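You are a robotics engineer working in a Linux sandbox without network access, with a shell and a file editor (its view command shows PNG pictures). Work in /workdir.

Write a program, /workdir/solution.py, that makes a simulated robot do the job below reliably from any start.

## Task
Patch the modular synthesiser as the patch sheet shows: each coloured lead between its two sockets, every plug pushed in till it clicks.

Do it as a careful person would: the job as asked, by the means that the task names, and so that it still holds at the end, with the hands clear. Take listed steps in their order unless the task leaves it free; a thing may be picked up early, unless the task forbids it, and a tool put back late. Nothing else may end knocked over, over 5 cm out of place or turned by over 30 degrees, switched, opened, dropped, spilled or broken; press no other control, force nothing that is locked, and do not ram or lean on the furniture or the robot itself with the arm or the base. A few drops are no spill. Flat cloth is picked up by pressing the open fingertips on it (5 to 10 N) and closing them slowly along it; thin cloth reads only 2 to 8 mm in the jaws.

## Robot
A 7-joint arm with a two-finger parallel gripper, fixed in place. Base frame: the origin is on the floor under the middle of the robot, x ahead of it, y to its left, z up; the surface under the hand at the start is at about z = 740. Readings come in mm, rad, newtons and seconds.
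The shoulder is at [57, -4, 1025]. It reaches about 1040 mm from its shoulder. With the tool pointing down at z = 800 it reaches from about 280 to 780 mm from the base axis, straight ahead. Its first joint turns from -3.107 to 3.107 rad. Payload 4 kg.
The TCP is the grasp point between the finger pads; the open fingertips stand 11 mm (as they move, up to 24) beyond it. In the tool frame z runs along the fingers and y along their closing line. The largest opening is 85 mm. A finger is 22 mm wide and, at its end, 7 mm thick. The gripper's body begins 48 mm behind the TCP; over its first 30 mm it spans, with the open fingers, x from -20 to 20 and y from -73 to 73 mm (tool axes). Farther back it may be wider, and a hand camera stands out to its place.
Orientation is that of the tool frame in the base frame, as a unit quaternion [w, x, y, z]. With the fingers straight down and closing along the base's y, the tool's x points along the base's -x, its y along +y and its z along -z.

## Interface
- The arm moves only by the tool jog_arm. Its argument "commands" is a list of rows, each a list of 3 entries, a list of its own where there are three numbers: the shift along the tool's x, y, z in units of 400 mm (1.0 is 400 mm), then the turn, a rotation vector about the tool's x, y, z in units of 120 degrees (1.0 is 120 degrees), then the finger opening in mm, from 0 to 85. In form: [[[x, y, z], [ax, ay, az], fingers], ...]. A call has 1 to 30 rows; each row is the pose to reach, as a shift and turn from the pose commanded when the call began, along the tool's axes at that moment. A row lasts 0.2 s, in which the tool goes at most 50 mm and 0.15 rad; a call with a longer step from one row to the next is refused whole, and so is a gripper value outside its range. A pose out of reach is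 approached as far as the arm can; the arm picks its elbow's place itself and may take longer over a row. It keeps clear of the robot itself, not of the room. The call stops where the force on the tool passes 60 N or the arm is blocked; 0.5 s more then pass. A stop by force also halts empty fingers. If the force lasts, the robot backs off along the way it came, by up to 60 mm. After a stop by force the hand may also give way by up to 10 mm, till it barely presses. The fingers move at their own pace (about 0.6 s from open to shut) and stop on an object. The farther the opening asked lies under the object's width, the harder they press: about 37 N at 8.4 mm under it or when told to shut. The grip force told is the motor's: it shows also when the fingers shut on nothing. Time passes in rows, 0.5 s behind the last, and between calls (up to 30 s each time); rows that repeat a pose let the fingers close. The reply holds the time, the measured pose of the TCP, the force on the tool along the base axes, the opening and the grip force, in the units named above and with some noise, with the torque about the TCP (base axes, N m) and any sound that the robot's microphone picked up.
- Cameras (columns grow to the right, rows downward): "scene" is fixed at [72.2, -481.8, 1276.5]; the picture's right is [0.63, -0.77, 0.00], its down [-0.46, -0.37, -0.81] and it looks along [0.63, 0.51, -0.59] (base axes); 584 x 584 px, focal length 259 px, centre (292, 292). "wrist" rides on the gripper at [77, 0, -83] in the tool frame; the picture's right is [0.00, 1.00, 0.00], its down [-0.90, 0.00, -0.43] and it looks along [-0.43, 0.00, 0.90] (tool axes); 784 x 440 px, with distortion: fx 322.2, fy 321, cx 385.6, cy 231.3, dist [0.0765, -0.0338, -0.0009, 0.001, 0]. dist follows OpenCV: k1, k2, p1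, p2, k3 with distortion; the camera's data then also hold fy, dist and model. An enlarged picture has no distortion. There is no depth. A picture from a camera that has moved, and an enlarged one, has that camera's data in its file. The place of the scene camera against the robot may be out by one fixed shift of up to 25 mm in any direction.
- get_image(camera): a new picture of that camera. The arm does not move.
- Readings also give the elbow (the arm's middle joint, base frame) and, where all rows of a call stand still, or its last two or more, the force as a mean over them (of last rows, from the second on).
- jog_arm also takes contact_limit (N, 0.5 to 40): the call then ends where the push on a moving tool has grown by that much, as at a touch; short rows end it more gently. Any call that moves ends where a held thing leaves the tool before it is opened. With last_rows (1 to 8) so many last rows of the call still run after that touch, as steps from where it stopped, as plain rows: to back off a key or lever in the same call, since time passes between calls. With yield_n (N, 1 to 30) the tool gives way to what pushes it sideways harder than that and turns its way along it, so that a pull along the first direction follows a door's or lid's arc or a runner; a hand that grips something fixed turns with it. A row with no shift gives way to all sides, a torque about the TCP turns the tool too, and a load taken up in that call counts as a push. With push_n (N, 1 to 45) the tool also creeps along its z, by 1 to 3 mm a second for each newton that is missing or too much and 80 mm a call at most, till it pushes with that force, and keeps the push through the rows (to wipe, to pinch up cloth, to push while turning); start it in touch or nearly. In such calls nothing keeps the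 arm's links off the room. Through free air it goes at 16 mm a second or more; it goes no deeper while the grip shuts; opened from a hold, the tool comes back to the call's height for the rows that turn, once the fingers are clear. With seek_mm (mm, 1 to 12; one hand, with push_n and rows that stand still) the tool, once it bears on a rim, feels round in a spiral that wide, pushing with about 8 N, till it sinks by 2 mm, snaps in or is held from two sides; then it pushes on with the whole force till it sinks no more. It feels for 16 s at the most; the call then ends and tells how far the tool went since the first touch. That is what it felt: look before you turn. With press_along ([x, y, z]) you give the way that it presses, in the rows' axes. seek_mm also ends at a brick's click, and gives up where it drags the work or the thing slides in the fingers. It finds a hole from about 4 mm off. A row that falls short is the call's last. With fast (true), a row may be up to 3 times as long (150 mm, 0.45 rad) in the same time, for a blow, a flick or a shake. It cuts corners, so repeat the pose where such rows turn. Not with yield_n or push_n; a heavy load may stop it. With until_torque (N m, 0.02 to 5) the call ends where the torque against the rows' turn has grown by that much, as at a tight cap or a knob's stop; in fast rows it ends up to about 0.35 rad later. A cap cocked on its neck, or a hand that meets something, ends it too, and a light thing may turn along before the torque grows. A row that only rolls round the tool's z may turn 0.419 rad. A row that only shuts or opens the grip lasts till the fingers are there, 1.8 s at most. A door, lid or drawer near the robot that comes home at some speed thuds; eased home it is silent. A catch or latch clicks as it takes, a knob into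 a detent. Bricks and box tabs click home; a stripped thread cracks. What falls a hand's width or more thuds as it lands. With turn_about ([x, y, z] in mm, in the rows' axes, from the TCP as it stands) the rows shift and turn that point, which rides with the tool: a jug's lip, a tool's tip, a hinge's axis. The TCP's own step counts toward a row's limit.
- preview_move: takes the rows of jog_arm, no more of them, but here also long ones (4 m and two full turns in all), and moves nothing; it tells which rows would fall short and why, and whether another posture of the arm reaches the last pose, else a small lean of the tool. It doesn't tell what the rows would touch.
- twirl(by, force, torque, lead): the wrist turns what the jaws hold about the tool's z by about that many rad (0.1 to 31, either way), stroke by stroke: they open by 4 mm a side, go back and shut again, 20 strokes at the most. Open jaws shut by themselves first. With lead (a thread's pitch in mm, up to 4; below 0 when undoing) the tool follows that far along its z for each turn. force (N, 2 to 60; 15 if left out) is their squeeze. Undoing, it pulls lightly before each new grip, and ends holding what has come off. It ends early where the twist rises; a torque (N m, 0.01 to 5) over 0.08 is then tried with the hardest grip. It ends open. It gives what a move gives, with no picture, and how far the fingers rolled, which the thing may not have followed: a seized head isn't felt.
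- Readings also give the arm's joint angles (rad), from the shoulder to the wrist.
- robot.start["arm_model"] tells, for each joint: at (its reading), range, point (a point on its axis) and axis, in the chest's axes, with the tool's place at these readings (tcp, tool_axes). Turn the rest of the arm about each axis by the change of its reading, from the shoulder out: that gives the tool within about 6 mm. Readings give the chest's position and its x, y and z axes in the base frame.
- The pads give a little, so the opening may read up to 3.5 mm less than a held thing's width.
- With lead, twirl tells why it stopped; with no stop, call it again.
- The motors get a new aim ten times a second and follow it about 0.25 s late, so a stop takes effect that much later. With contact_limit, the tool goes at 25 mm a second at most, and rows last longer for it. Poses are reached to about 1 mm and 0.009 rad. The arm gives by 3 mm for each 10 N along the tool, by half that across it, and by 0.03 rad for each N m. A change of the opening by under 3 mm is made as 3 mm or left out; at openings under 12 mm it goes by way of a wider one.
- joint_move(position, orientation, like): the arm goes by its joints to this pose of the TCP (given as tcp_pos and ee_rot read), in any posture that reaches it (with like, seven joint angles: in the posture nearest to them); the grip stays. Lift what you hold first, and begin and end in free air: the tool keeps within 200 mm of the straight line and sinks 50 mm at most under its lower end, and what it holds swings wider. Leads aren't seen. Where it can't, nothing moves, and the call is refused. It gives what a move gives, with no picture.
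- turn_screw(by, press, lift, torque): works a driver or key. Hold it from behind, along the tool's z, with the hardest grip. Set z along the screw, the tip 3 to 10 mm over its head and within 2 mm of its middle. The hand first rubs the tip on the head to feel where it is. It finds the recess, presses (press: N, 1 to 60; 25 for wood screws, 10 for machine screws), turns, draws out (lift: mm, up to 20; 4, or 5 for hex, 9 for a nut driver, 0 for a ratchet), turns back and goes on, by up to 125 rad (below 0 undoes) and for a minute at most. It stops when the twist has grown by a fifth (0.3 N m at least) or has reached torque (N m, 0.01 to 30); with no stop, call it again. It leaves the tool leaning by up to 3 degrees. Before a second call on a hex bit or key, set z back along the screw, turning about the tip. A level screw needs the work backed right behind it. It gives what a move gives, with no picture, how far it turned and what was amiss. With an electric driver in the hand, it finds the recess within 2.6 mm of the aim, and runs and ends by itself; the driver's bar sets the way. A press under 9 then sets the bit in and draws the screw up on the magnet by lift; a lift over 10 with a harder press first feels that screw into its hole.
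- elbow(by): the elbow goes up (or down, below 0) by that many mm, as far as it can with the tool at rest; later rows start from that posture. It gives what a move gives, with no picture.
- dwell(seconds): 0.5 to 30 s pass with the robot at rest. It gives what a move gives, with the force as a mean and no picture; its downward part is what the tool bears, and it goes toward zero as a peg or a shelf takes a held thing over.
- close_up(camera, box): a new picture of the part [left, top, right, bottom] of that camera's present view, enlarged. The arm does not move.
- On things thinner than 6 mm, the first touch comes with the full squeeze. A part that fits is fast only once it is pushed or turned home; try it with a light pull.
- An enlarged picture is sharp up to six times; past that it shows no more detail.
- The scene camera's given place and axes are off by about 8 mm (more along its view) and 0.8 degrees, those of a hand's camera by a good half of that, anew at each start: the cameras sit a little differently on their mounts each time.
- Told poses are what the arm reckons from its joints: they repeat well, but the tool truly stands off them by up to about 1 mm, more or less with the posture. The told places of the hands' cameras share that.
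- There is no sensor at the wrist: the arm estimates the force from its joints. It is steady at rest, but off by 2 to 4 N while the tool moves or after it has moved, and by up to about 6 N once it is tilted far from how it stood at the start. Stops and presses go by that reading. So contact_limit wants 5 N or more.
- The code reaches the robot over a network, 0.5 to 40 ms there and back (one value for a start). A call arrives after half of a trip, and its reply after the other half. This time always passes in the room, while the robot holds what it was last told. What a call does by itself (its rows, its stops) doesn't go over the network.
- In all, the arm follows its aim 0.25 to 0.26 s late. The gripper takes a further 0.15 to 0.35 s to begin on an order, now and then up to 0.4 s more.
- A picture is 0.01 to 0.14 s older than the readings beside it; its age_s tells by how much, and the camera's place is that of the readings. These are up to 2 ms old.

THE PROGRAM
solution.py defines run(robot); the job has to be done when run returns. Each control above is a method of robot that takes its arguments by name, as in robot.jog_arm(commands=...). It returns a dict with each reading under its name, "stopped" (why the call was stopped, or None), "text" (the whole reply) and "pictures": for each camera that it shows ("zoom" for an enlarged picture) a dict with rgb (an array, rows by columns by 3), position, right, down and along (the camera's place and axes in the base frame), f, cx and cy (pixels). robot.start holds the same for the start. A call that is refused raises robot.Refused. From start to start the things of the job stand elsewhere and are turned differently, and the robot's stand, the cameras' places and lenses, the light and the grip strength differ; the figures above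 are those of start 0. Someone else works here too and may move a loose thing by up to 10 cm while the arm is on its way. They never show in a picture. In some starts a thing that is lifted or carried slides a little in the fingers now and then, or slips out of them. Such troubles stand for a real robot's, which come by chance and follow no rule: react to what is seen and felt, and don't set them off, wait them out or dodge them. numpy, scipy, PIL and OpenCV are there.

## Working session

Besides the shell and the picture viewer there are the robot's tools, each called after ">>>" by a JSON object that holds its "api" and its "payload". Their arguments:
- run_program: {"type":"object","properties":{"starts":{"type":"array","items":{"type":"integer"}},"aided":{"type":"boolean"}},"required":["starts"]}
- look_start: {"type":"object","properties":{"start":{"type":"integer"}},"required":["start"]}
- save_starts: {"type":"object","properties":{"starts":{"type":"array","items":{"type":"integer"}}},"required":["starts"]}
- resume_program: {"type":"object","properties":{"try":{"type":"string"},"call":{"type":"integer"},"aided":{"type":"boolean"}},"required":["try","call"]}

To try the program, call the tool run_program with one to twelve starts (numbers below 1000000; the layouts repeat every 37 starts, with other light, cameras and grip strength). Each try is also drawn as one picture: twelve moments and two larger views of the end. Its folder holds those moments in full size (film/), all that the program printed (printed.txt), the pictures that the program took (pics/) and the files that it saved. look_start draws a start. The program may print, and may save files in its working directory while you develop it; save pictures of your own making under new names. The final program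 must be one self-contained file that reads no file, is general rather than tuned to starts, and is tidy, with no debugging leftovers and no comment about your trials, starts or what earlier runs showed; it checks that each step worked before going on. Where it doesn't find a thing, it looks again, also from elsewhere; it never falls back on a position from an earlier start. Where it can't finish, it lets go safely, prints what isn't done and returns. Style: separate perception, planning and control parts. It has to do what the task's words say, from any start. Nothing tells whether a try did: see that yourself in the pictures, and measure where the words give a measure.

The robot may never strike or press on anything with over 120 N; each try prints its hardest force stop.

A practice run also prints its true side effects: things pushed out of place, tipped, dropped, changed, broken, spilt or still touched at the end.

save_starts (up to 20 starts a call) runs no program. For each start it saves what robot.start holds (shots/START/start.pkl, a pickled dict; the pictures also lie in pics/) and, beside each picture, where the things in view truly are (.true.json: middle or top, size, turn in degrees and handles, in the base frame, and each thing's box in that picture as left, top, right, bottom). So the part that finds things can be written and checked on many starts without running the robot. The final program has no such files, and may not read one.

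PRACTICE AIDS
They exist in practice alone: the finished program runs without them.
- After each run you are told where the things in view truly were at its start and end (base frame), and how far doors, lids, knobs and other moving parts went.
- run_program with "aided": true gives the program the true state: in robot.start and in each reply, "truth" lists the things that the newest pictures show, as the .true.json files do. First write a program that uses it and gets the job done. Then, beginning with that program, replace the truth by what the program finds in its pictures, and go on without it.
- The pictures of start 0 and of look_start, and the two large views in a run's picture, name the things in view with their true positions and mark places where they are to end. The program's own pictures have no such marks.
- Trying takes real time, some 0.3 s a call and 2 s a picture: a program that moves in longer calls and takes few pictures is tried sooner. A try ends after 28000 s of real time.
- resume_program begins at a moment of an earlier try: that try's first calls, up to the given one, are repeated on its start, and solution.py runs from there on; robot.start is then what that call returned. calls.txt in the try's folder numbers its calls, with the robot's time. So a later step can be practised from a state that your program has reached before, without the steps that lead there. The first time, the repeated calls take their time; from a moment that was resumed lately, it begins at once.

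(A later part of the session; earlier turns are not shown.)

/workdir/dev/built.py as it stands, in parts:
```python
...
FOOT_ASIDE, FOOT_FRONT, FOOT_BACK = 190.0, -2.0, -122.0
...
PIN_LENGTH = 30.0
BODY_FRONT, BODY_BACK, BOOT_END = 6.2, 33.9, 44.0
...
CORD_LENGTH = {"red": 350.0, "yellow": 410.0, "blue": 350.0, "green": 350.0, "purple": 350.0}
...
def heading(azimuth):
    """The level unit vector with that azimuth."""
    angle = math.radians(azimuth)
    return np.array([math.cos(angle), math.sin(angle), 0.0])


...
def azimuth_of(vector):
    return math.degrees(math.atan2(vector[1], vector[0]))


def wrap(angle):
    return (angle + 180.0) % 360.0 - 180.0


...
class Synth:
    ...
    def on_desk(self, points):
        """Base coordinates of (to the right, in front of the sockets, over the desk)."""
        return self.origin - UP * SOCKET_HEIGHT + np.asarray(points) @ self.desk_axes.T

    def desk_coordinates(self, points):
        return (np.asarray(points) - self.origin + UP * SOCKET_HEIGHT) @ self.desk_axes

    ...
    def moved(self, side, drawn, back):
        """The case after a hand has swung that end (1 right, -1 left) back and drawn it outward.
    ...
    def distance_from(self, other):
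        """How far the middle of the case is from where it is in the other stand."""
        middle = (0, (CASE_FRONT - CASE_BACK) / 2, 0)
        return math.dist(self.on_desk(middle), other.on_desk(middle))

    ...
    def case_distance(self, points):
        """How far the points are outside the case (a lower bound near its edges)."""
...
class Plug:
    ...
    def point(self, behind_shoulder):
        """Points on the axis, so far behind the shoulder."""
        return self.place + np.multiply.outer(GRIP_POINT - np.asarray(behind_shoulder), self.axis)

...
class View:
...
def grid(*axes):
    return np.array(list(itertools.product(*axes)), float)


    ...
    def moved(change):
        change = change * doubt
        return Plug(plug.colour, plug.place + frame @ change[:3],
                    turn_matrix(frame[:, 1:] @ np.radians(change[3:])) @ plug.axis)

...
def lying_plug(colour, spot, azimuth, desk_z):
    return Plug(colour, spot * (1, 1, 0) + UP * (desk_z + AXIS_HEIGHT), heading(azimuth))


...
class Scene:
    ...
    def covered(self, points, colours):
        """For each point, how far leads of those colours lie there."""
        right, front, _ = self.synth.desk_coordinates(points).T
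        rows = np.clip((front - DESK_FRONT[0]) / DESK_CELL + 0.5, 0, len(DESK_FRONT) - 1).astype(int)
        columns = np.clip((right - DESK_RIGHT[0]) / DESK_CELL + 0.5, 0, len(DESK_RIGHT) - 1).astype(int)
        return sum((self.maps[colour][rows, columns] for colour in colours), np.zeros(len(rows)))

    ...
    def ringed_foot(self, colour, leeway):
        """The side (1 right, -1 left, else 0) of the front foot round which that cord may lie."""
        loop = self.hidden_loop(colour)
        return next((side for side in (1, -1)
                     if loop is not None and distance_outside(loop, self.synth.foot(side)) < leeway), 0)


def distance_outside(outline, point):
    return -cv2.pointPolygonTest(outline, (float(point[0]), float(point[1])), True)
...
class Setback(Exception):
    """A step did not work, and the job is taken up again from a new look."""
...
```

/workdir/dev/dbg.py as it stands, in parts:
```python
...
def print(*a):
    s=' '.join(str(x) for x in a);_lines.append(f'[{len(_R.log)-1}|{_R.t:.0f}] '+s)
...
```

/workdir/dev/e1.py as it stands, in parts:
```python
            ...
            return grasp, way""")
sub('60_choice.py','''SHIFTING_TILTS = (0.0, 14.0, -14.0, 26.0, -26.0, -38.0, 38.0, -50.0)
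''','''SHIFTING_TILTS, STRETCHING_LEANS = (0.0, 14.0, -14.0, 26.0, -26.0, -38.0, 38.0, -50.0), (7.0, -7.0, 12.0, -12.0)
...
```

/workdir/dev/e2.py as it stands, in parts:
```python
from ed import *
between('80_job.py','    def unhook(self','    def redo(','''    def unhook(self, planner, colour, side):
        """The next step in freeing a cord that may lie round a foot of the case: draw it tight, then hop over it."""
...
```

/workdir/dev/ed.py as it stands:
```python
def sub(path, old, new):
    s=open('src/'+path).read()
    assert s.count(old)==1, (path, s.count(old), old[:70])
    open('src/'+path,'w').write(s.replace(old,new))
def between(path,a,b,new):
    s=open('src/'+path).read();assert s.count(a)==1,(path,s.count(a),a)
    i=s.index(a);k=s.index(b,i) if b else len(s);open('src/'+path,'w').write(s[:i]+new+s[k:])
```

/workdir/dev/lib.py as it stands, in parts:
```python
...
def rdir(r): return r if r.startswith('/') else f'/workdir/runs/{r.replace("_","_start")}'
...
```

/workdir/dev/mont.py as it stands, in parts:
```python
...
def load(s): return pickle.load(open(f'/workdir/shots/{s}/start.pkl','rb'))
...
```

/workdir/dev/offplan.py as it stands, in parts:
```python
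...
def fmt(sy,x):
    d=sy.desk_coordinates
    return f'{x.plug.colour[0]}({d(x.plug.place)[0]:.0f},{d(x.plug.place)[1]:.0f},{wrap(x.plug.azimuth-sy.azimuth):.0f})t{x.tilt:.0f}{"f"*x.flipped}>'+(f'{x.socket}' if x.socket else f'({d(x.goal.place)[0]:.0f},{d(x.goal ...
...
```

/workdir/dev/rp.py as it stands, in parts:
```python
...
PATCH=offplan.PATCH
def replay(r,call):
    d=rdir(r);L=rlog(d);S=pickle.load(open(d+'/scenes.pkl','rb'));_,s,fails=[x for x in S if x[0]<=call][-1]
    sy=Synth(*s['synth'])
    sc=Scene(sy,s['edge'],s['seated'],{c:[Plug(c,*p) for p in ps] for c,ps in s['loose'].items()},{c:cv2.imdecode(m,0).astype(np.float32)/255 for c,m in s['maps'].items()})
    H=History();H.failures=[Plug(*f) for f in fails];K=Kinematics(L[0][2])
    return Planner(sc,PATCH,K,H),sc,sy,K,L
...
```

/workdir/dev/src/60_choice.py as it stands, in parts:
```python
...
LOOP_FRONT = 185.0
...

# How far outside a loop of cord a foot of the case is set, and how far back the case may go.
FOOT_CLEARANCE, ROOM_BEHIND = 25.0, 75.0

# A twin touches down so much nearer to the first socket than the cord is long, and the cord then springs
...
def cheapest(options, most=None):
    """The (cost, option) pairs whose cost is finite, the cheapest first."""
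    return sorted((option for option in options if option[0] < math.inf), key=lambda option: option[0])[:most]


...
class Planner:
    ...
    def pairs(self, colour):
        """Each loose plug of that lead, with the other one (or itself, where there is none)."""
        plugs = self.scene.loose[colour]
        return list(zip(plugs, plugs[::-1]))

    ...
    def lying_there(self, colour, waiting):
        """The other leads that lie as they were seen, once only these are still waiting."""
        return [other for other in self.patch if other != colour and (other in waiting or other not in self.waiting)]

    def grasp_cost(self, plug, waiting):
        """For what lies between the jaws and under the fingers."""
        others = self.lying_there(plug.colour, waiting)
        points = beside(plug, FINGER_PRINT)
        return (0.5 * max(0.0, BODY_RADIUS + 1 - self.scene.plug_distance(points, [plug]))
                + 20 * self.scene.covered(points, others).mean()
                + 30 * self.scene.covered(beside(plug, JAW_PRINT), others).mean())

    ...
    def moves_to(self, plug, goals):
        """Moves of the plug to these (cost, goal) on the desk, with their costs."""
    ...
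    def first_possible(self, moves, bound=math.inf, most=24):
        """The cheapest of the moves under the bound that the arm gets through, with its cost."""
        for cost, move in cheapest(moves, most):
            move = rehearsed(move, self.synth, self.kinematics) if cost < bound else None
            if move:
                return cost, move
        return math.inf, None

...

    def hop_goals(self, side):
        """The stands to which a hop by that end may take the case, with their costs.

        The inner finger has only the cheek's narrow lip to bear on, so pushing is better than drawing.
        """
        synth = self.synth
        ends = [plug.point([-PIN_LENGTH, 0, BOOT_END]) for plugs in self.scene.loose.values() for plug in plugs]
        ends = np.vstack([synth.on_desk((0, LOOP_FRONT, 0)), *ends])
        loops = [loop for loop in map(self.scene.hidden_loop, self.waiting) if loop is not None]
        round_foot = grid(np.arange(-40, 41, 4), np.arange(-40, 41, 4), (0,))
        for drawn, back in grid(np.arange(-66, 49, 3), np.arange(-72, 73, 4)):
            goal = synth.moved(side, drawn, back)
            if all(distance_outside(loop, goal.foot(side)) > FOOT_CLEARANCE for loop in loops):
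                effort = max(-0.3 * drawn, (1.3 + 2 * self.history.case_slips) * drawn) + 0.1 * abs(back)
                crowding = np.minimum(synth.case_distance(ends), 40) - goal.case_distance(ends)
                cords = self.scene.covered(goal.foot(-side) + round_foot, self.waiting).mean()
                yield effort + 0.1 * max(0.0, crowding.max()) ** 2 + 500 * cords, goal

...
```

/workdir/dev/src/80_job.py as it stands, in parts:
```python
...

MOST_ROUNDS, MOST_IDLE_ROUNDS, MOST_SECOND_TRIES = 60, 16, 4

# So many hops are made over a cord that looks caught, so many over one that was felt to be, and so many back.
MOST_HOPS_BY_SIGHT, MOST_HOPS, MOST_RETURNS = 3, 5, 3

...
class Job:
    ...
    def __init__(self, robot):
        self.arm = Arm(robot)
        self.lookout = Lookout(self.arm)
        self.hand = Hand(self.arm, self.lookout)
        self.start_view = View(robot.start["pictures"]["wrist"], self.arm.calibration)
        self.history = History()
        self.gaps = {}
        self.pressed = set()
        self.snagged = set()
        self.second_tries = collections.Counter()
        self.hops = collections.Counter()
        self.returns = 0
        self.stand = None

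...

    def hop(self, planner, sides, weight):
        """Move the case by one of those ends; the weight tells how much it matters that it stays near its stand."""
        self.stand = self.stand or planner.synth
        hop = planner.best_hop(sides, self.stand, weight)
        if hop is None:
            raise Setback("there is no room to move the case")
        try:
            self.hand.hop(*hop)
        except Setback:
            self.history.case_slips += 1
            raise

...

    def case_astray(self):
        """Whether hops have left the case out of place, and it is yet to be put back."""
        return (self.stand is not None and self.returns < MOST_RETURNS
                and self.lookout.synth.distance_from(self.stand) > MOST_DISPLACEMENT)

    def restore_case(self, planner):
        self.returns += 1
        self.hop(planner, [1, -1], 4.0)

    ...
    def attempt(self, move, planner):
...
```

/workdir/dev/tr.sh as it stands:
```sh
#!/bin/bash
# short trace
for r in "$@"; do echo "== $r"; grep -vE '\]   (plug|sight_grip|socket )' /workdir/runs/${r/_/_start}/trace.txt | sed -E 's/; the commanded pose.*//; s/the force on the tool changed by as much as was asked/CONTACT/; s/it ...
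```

View /workdir/dev/o.png

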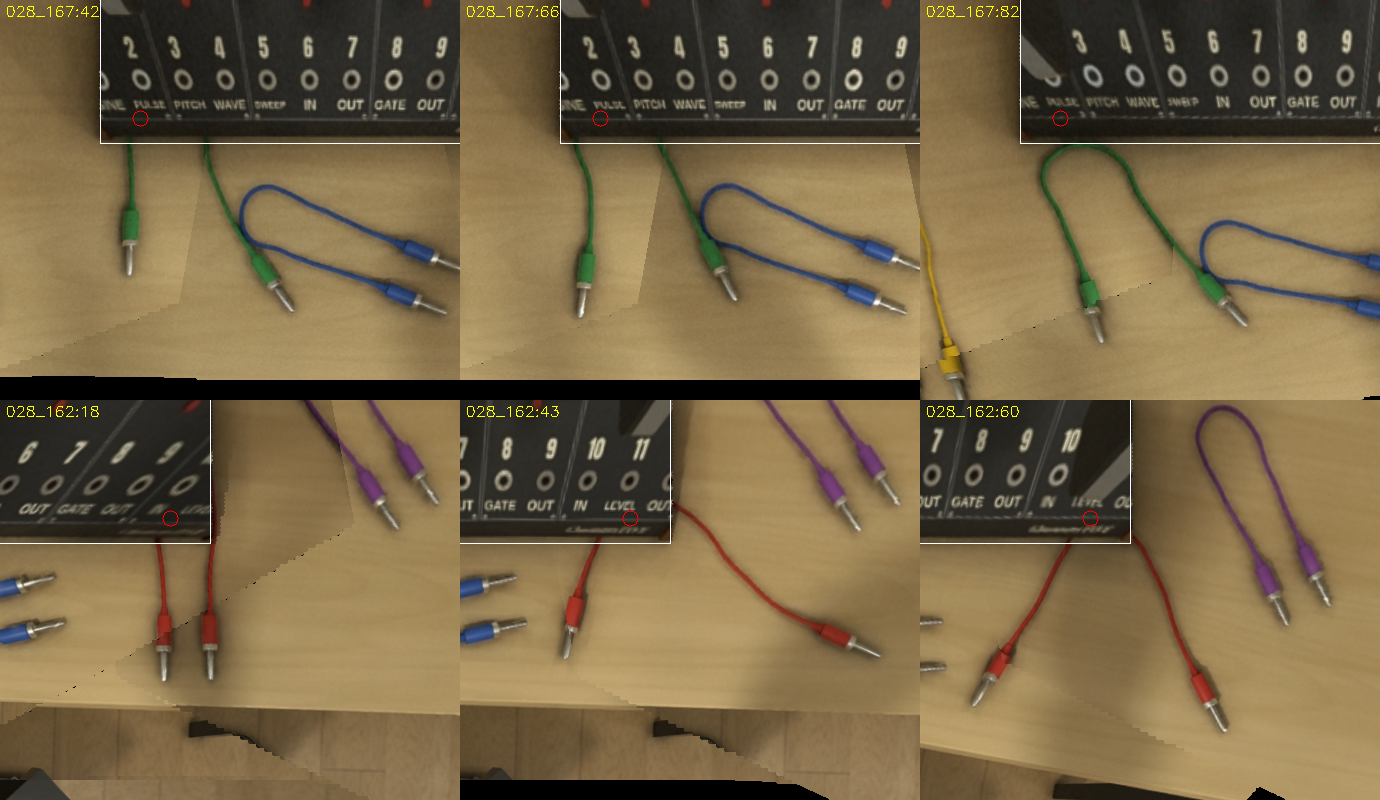

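```bash
cd /workdir/dev; python - <<'E'
from ed import *
between('60_choice.py','    def hop_goals','','''    def shortening_move(self, colour, side):
        """A move that takes up most of the slack of a cord that lies round that foot of the case, or None."""
        foot, plugs = self.synth.foot(side), self.scene.loose[colour]
        slack = CORD_LENGTH[colour] - LOOP_SLACK - sum(math.dist(plug.point(BOOT_END), foot) for plug in plugs)
        moves = []
        for plug, twin in self.pairs(colour) if slack > 30 else []:
            way, length = azimuth_of(plug.place - foot), math.dist(plug.place, foot)
            apart = math.copysign(1, wrap(way - azimuth_of(twin.place - foot)))
            own, goals = self.grasp_cost(plug, self.waiting), []
            for swing, share, turn in grid(np.arange(0, 91, 10), (1, 0.75, 0.5), (1, 0.5)):
                goal = lying_plug(colour, foot + heading(way + apart * swing) * (length + slack * share),
                                  way + apart * swing * turn, self.synth.desk_z)
                swept = np.linspace(foot, np.linspace(plug.place, goal.point(-PIN_LENGTH), 30), 60).reshape(-1, 3)
                others = self.scene.covered(swept, self.lying_there(colour, self.waiting)).mean()
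                goals.append((own + swing / 25 + 8 * (1 - share) + 60 * others, goal))
            moves += itertools.chain(*itertools.islice(self.moves_to(plug, goals), 10))
        return self.first_possible(moves)[1]

    def hop_goals(self, side, most_slide):
        """The stands, with their costs, to which a hop by that end may go: with no front foot put in a loop of cord.

        A swing is easier than a slide, and a push than a pull, as the inner finger bears only on the cheek's lip.
        """
        synth = self.synth
        ends = [plug.point([-PIN_LENGTH, 0, BOOT_END]) for plugs in self.scene.loose.values() for plug in plugs]
        ends = np.vstack([synth.on_desk((0, LOOP_FRONT, 0)), *ends])
        loops = [loop for loop in map(self.scene.hidden_loop, self.waiting) if loop is not None]
        round_foot = grid(np.arange(-40, 41, 4), np.arange(-40, 41, 4), (0,))
        for drawn, back in grid(np.arange(-most_slide, most_slide + 1, 3), np.arange(-72, 73, 4)):
            goal = synth.moved(side, drawn, back)
            if all(distance_outside(loop, goal.foot(side)) > FOOT_CLEARANCE
                   and distance_outside(loop, goal.foot(-side)) > min(distance_outside(loop, synth.foot(-side)) - 5, 15)
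                   for loop in loops):
                effort = max(-0.7 * drawn, (1.3 + 2 * self.history.case_slips) * drawn) + 0.1 * abs(back)
                crowding = np.minimum(synth.case_distance(ends), 40) - goal.case_distance(ends)
                cords = self.scene.covered(goal.foot(-side) + round_foot, self.waiting).mean()
                yield effort + 0.1 * max(0.0, crowding.max()) ** 2 + 500 * cords, goal

    def best_hop(self, sides, stand, weight, most_slide=LONG_SLIDE):
        """The (side, goal) of a hop by one of those ends, or None; the weight is for staying near that stand."""
        options = [(cost + weight * goal.distance_from(stand), (side, goal))
                   for side in sides for cost, goal in self.hop_goals(side, most_slide)
                   if stand.desk_coordinates(goal.foot(side, FOOT_BACK))[1] > FOOT_BACK - ROOM_BEHIND]
        return cheapest(options)[0][1] if options else None
''')
sub('60_choice.py','''# How far outside a loop of cord a foot of the case is set, and how far back the case may go.
FOOT_CLEARANCE, ROOM_BEHIND = 25.0, 75.0
''','''# A cord that lies round a foot of the case is left with so much slack.  The foot is set so far outside its
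# loop; for that the case goes back by no more than so much, and slides a short way if that will do.
LOOP_SLACK, FOOT_CLEARANCE, ROOM_BEHIND = 55.0, 25.0, 75.0
SHORT_SLIDE, LONG_SLIDE = 18, 60
''')
between('80_job.py','    def hop(self, planner','    def case_astray','''    def move_case(self, hop):
        if hop is None:
            raise Setback("there is no room to move the case")
        try:
            self.hand.hop(*hop)
        except Setback:
            self.history.case_slips += 1
            raise

    def unhook(self, planner, colour, side):
        """Step that foot of the case out of the loop of that cord; a deep loop is shortened first."""
        self.stand = self.stand or planner.synth
        hop = planner.best_hop([side], self.stand, 1.0, SHORT_SLIDE)
        if hop is None and self.shortenings[colour] < MOST_SHORTENINGS:
            self.shortenings[colour] += 1
            move = planner.shortening_move(colour, side)
            if move:
                return self.attempt(move, planner)
        self.hops[colour] += 1
        self.snagged.discard(colour)
        self.move_case(hop or planner.best_hop([side], self.stand, 1.0))

''')
sub('80_job.py','        self.hop(planner, [1, -1], 4.0)','        self.move_case(planner.best_hop([1, -1], self.stand, 4.0))')
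sub('80_job.py','''        self.hops = collections.Counter()
''','''        self.shortenings = collections.Counter()
        self.hops = collections.Counter()
''')
sub('80_job.py','MOST_ROUNDS, MOST_IDLE_ROUNDS, MOST_SECOND_TRIES = 60, 16, 4','MOST_ROUNDS, MOST_IDLE_ROUNDS, MOST_SECOND_TRIES, MOST_SHORTENINGS = 60, 16, 4, 2')
sub('80_job.py','MOST_HOPS_BY_SIGHT, MOST_HOPS, MOST_RETURNS = 3, 5, 3','MOST_HOPS_BY_SIGHT, MOST_HOPS, MOST_RETURNS = 4, 7, 3')
E
cat > t1.py <<'E'
from rp import *
for r,c in [(x,0) for x in ['028_151','028_161','028_162','028_126','028_129','028_167','028_175','034_236','034_240','034_241','033_163','033_212']]+[('028_167',42),('028_167',66),('028_162',43)]:
    d=rdir(r);S=pickle.load(open(d+'/scenes.pkl','rb'));P,sc,sy,K,L=replay(d,c or S[0][0])
    col,side=next((c,sc.ringed_foot(c,4)) for c in PATCH if sc.ringed_foot(c,4))
    t=time.time();h=P.best_hop([side],sy,1.0,SHORT_SLIDE)
    if h:
        g=h[1];print(r,c,col,side,'foot moves',(sy.desk_coordinates(g.foot(side))-sy.desk_coordinates(sy.foot(side))).round(),'far',(sy.desk_coordinates(g.foot(-side,FOOT_BACK))-sy.desk_coordinates(sy.foot(-side,FOOT_BACK))).round(),'middle',round(g.distance_from(sy)))
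    else:
        m=P.shortening_move(col,side);print(r,c,col,side,m and offplan.fmt(sy,m),round(time.time()-t,1))
E
./mk.sh 4; python t1.py
```

```text
2689 ../solution.py
028_151 0 green -1 foot moves [-14. -61.   0.] far [0. 0. 0.] middle 31
028_161 0 green -1 foot moves [-14. -57.   0.] far [0. 0. 0.] middle 29
028_162 0 red 1 foot moves [-35.  40.   0.] far [-17.  -7.   0.] middle 31
028_126 0 green -1 foot moves [-16. -74.   0.] far [0. 0. 0.] middle 38
028_129 0 red 1 foot moves [ 30. -70.   0.] far [15.  4.  0.] middle 40
028_167 0 green -1 g(-152,98,-176)t0>(-37,176)/36 0.5
028_175 0 green -1 foot moves [-13. -53.   0.] far [0. 0. 0.] middle 27
034_236 0 red 1 foot moves [-35.  40.   0.] far [-17.  -7.   0.] middle 31
034_240 0 red 1 foot moves [ 33. -69.   0.] far [17.  4.  0.] middle 41
034_241 0 green -1 g(-153,98,-174)t0>(-37,177)/34 0.4
033_163 0 green -1 foot moves [-15. -70.   0.] far [0. 0. 0.] middle 36
033_212 0 green -1 foot moves [-13. -53.   0.] far [0. 0. 0.] middle 27
028_167 42 green -1 foot moves [-15. -65.   0.] far [0. 0. 0.] middle 34
028_167 66 green -1 foot moves [-12. -49.   0.] far [-0.  0.  0.] middle 25
028_162 43 red 1 foot moves [ 14. -61.   0.] far [0. 0. 0.] middle 31
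```

```bash
cd /workdir/dev; for r in 220 223 236; do echo == $r; ./tr.sh 034_$r | grep -vE 'loop|bring_back' | cut -c1-135; done | head -110
```

```text
== 220
== 034_220
[18|67] make blue@[ 55 129 7.] az-76 tilt-38.0 f0 l0 -> [-104 149 7.] turn0 
[22|103] Setback: the blue plug does not lie as it was seen
[30|131] make blue@[ 55 129 7.] az-76 tilt-38.0 f0 l0 -> [-104 149 7.] turn0 
[34|155] Setback: the blue plug does not lie as it was seen
[42|183] make purple@[488 -5 7.] az-165 tilt18.0 f0 l0 -> 9 park[340 89.] turn165 bend1 
[73|279] make purple@[282 116 7.] az-63 tilt18.0 f0 l0 -> 11 turn63 
[102|355] make green@[-224 135 7.] az-171 tilt18.0 f0 l0 -> 10 park[376 85.] turn-189 draw[-476 313.] bend1 
[131|458] make green@[304 105 7.] az-61 tilt18.0 f0 l0 -> 7 turn61 
[164|570] make blue@[ 56 129 7.] az-74 tilt-38.0 f0 l0 -> [-102 148 7.] turn0 
[168|602] Setback: the blue plug does not lie as it was seen
[176|630] make red@[267 75 7.] az165 tilt18.0 f0 l0 -> 5 park[-304 100.] turn-165 draw[464 195.] bend1 
[205|738] make red@[-154 117 7.] az90 tilt18.0 f0 l0 -> 1 turn-90 
[238|836] make blue@[ 56 129 7.] az-75 tilt14.0 f1 l0 -> [215 110 7.] turn-40 
[247|869]  ~ CONTACT
[247|869]   lowered short by 10.4
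[250|873]  ~ CONTACT
[250|873]   lowered short by 11.5
[253|877]  ~ CONTACT
[253|877]   lowered short by 15.0
[254|878] Setback: the fingers did not get down beside the plug
[262|917] make yellow@[-440 73 7.] az-175 tilt18.0 f0 l0 -> 2 park[-472 100.] turn175 bend-1 
[293|1010] make yellow@[-404 111 7.] az74 tilt18.0 f0 l0 -> 8 turn-74 
[322|1110] make blue@[ 52 129 7.] az-76 tilt26.0 f1 l0 -> [280 102 7.] turn0 
[347|1201] make blue@[279 105 7.] az-51 tilt14.0 f0 l0 -> 4 park[-340 100.] turn51 bend-1 
[378|1297] make blue@[-288 107 7.] az65 tilt18.0 f0 l0 -> 6 turn-65 
[407|1386] Patched: red 1 to 5, yellow 2 to 8, blue 4 to 6, green 7 to 10, purple 9 to 11
== 223
== 034_223
[18|54] make blue@[-0 91 7.] az-117 tilt18.0 f0 l0 -> 4 park[160 100.] turn117 draw[-41 403.] bend1 
[31|96]  ~ heard: thud
[46|149] make blue@[ 81 100 7.] az-58 tilt18.0 f0 l0 -> 6 turn58 
[79|232] make green@[-231 111 7.] az-164 tilt18.0 f0 l0 -> 7 park[268 100.] turn164 draw[-446 198.] bend-1 
[111|339] make green@[191 99 7.] az-64 tilt18.0 f0 l0 -> 10 turn64 
[124|375]  ~ CONTACT
[124|375]   lowered short by 13.7
[127|380]  ~ CONTACT
[127|380]   lowered short by 9.5
[130|384]  ~ CONTACT
[130|384]   lowered short by 13.3
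[131|385] Setback: the fingers did not get down beside the plug
[139|405] make green@[190 100 7.] az-57 tilt18.0 f0 l0 -> 10 turn57 
[148|420]  ~ CONTACT
[148|420]   lowered short by 10.4
[151|424]  ~ CONTACT
[151|424]   lowered short by 14.1
[154|428]  ~ CONTACT
[154|428]   lowered short by 13.0
[155|430] Setback: the fingers did not get down beside the plug
[163|450] make green@[190 99 7.] az-58 tilt18.0 f0 l0 -> 10 turn58 
[172|465]  ~ CONTACT
[172|465]   lowered short by 9.5
[175|469]  ~ CONTACT
[175|469]   lowered short by 14.6
[178|473]  ~ CONTACT
[178|473]   lowered short by 13.4
[179|474] Setback: the fingers did not get down beside the plug
[187|494] make green@[191 101 7.] az-58 tilt0.0 f0 l0 -> [298 124 7.] turn-40 
[200|527]  ~ CONTACT
[200|527]   lowered short by 14.0
[203|531]  ~ CONTACT
[203|531]   lowered short by 14.1
[206|535]  ~ CONTACT
[206|535]   lowered short by 14.1
[207|536] Setback: the fingers did not get down beside the plug
[215|557] unplug 7 -1.2 
[221|574]  ~ heard: pop
[221|574]   draw_out True
[221|574] lay_down  7 [-1.4  0 18.8] th22.0 None
[233|609] make yellow@[-465 91 7.] az153 tilt0.0 f1 l7 -> [-358 115 7.] turn0 
[257|667] make yellow@[-420 106 7.] az146 tilt18.0 f0 l0 -> 8 park[-256 100.] turn-146 bend-1 
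[288|764] make yellow@[-119 111 7.] az75 tilt18.0 f0 l0 -> 2 turn-75 
[321|857] make red@[180 81 7.] az144 tilt14.0 f0 l0 -> 5 park[-304 100.] turn-144 draw[452 261.] bend-1 
[355|974] make red@[-208 119 7.] az68 tilt22.0 f0 l0 -> 1 turn-68 
[388|1059] make purple@[477 -62 7.] az166 tilt0.0 f0 l0 -> [464 -3 7.] turn40 
[412|1116] make purple@[464 -8 7.] az-176 tilt14.0 f0 l0 -> 9 park[340 100.] turn176 bend1 
[444|1216] make purple@[273 117 7.] az-66 tilt18.0 f0 l0 -> 11 turn66 
[473|1276] make green@[86 83 7.] az52 tilt18.0 f0 l0 -> 10 park[376 100.] turn-52 bend1 
[486|1319]   lowered short by 3.0
[488|1321] Setback: the arm fell short of a pose
[501|1362] make green@[87 80 7.] az46 tilt18.0 f0 l0 -> 10 park[376 100.] turn-46 bend1 
[532|1452] make green@[242 80 7.] az-77 tilt18.0 f0 l0 -> 7 turn77 
[561|1530] Patched: red 1 to 5, yellow 2 to 8, blue 4 to 6, green 7 to 10, purple 9 to 11
== 236
== 034_236
[18|56] unhook  red 1
[18|56] hop 1 [-34 31.] [-32 -9.]
[22|80]  ~ CONTACT
[35|124] make blue@[73 96 7.] az-73 tilt18.0 f0 l0 -> 6 park[-268 100.] turn73 bend-1 
[62|200] make blue@[-203 119 7.] az68 tilt18.0 f0 l0 -> 4 turn-68 
[91|262] make red@[266 71 7.] az-173 tilt18.0 f0 l0 -> 5 park[-304 100.] turn173 draw[437 228.] bend1 
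[120|356] make red@[-146 105 7.] az76 tilt18.0 f0 l0 -> 1 turn-76 
[149|420] make green@[-293 -39 7.] az159 tilt26.0 f1 l0 -> [-314 69 7.] turn0 
[167|474]  ~ CONTACT
[167|474]   lowered short by 6.5
[177|500] make yellow@[-395 67 7.] az169 tilt0.0 f0 l0 -> [-336 78 7.] turn0 
[205|582] make yellow@[-337 76 7.] az174 tilt18.0 f0 l0 -> 2 park[148 81.] turn-174 bend1 
[231|670]  ~ went: [12.3, 10.9, -13.1] | sank
[232|672] push_home 2
[236|681]  ~ CONTACT
[236|681]   draw_out False
[246|702]   socket_gap 2 yellow 4.3
[246|702]   gaps {6: 1.1, 4: 0.4, 5: -0.9, 1: 3.1, 2: 4.3}
[246|702] press_again 2 4.3
[255|732] push_home 2
[268|760]   socket_gap 2 yellow 3.2
[268|760] unplug 2 3.2 
[274|777]   draw_out True
[274|777] lay_down  2 [-1.4  0 18.8] th22.0 None
```

```bash
cd /workdir/dev && ls && cat mk.sh && wc -l src/*.py
```

```text
a.txt
b.txt
base.py
built.py
cal0.npy
cal0.pkl
dbg.py
e1.py
e2.py
ed.py
ev.py
ex1.py
ex2.py
ex3.py
ex4.py
exlib.py
exp.py
exp_feet.py
exp_lift.py
geo.py
gr.py
gr2.py
gr3.py
grips.pkl
hops.py
kin.py
lay.py
lib.py
logwrap.py
m_scene_0.png
m_scene_18.png
m_scene_27.png
m_scene_36.png
m_scene_9.png
m_wrist_0.png
m_wrist_16.png
m_wrist_24.png
m_wrist_32.png
m_wrist_8.png
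mk.sh
mkexp.py
mkrise.py
mksee.py
mont.py
o.png
o2.png
off.py
offplan.py
p1.png
p3.png
p32.png
p36.png
p4.png
q.py
rp.py
seemont.py
sh.py
show.py
src
src_v1
src_v2
src_v3
src_v4
src_v5
src_v6
src_v7
src_v8
stops.py
synths.pkl
t.py
t1.py
t2.py
top.py
tops.py
tq.py
tr.sh
why.py
x1.py
x_bend.py
x_flip.py
x_hop.py
x_lift.py
x_see.py
#!/bin/bash
# mk.sh [maxrounds] [experiment file] -> debug build ; mk.sh final -> clean build
cd /workdir/dev
if [ "$1" = final ]; then cat src/*.py > ../solution.py; else cat src/*.py dbg.py $2 | sed "s/_MAXROUNDS=99/_MAXROUNDS=${1:-99}/" > ../solution.py; fi
python -c "import ast;ast.parse(open('/workdir/solution.py').read())"; wc -l ../solution.py
   248 src/00_head.py
   133 src/10_view.py
   141 src/20_panel.py
    56 src/30_sheet.py
    72 src/34_desk.py
   198 src/35_plugs.py
   100 src/40_scene.py
   254 src/50_kin.py
   251 src/55_paths.py
   363 src/60_choice.py
   141 src/70_arm.py
   658 src/80_job.py
  2615 total
```

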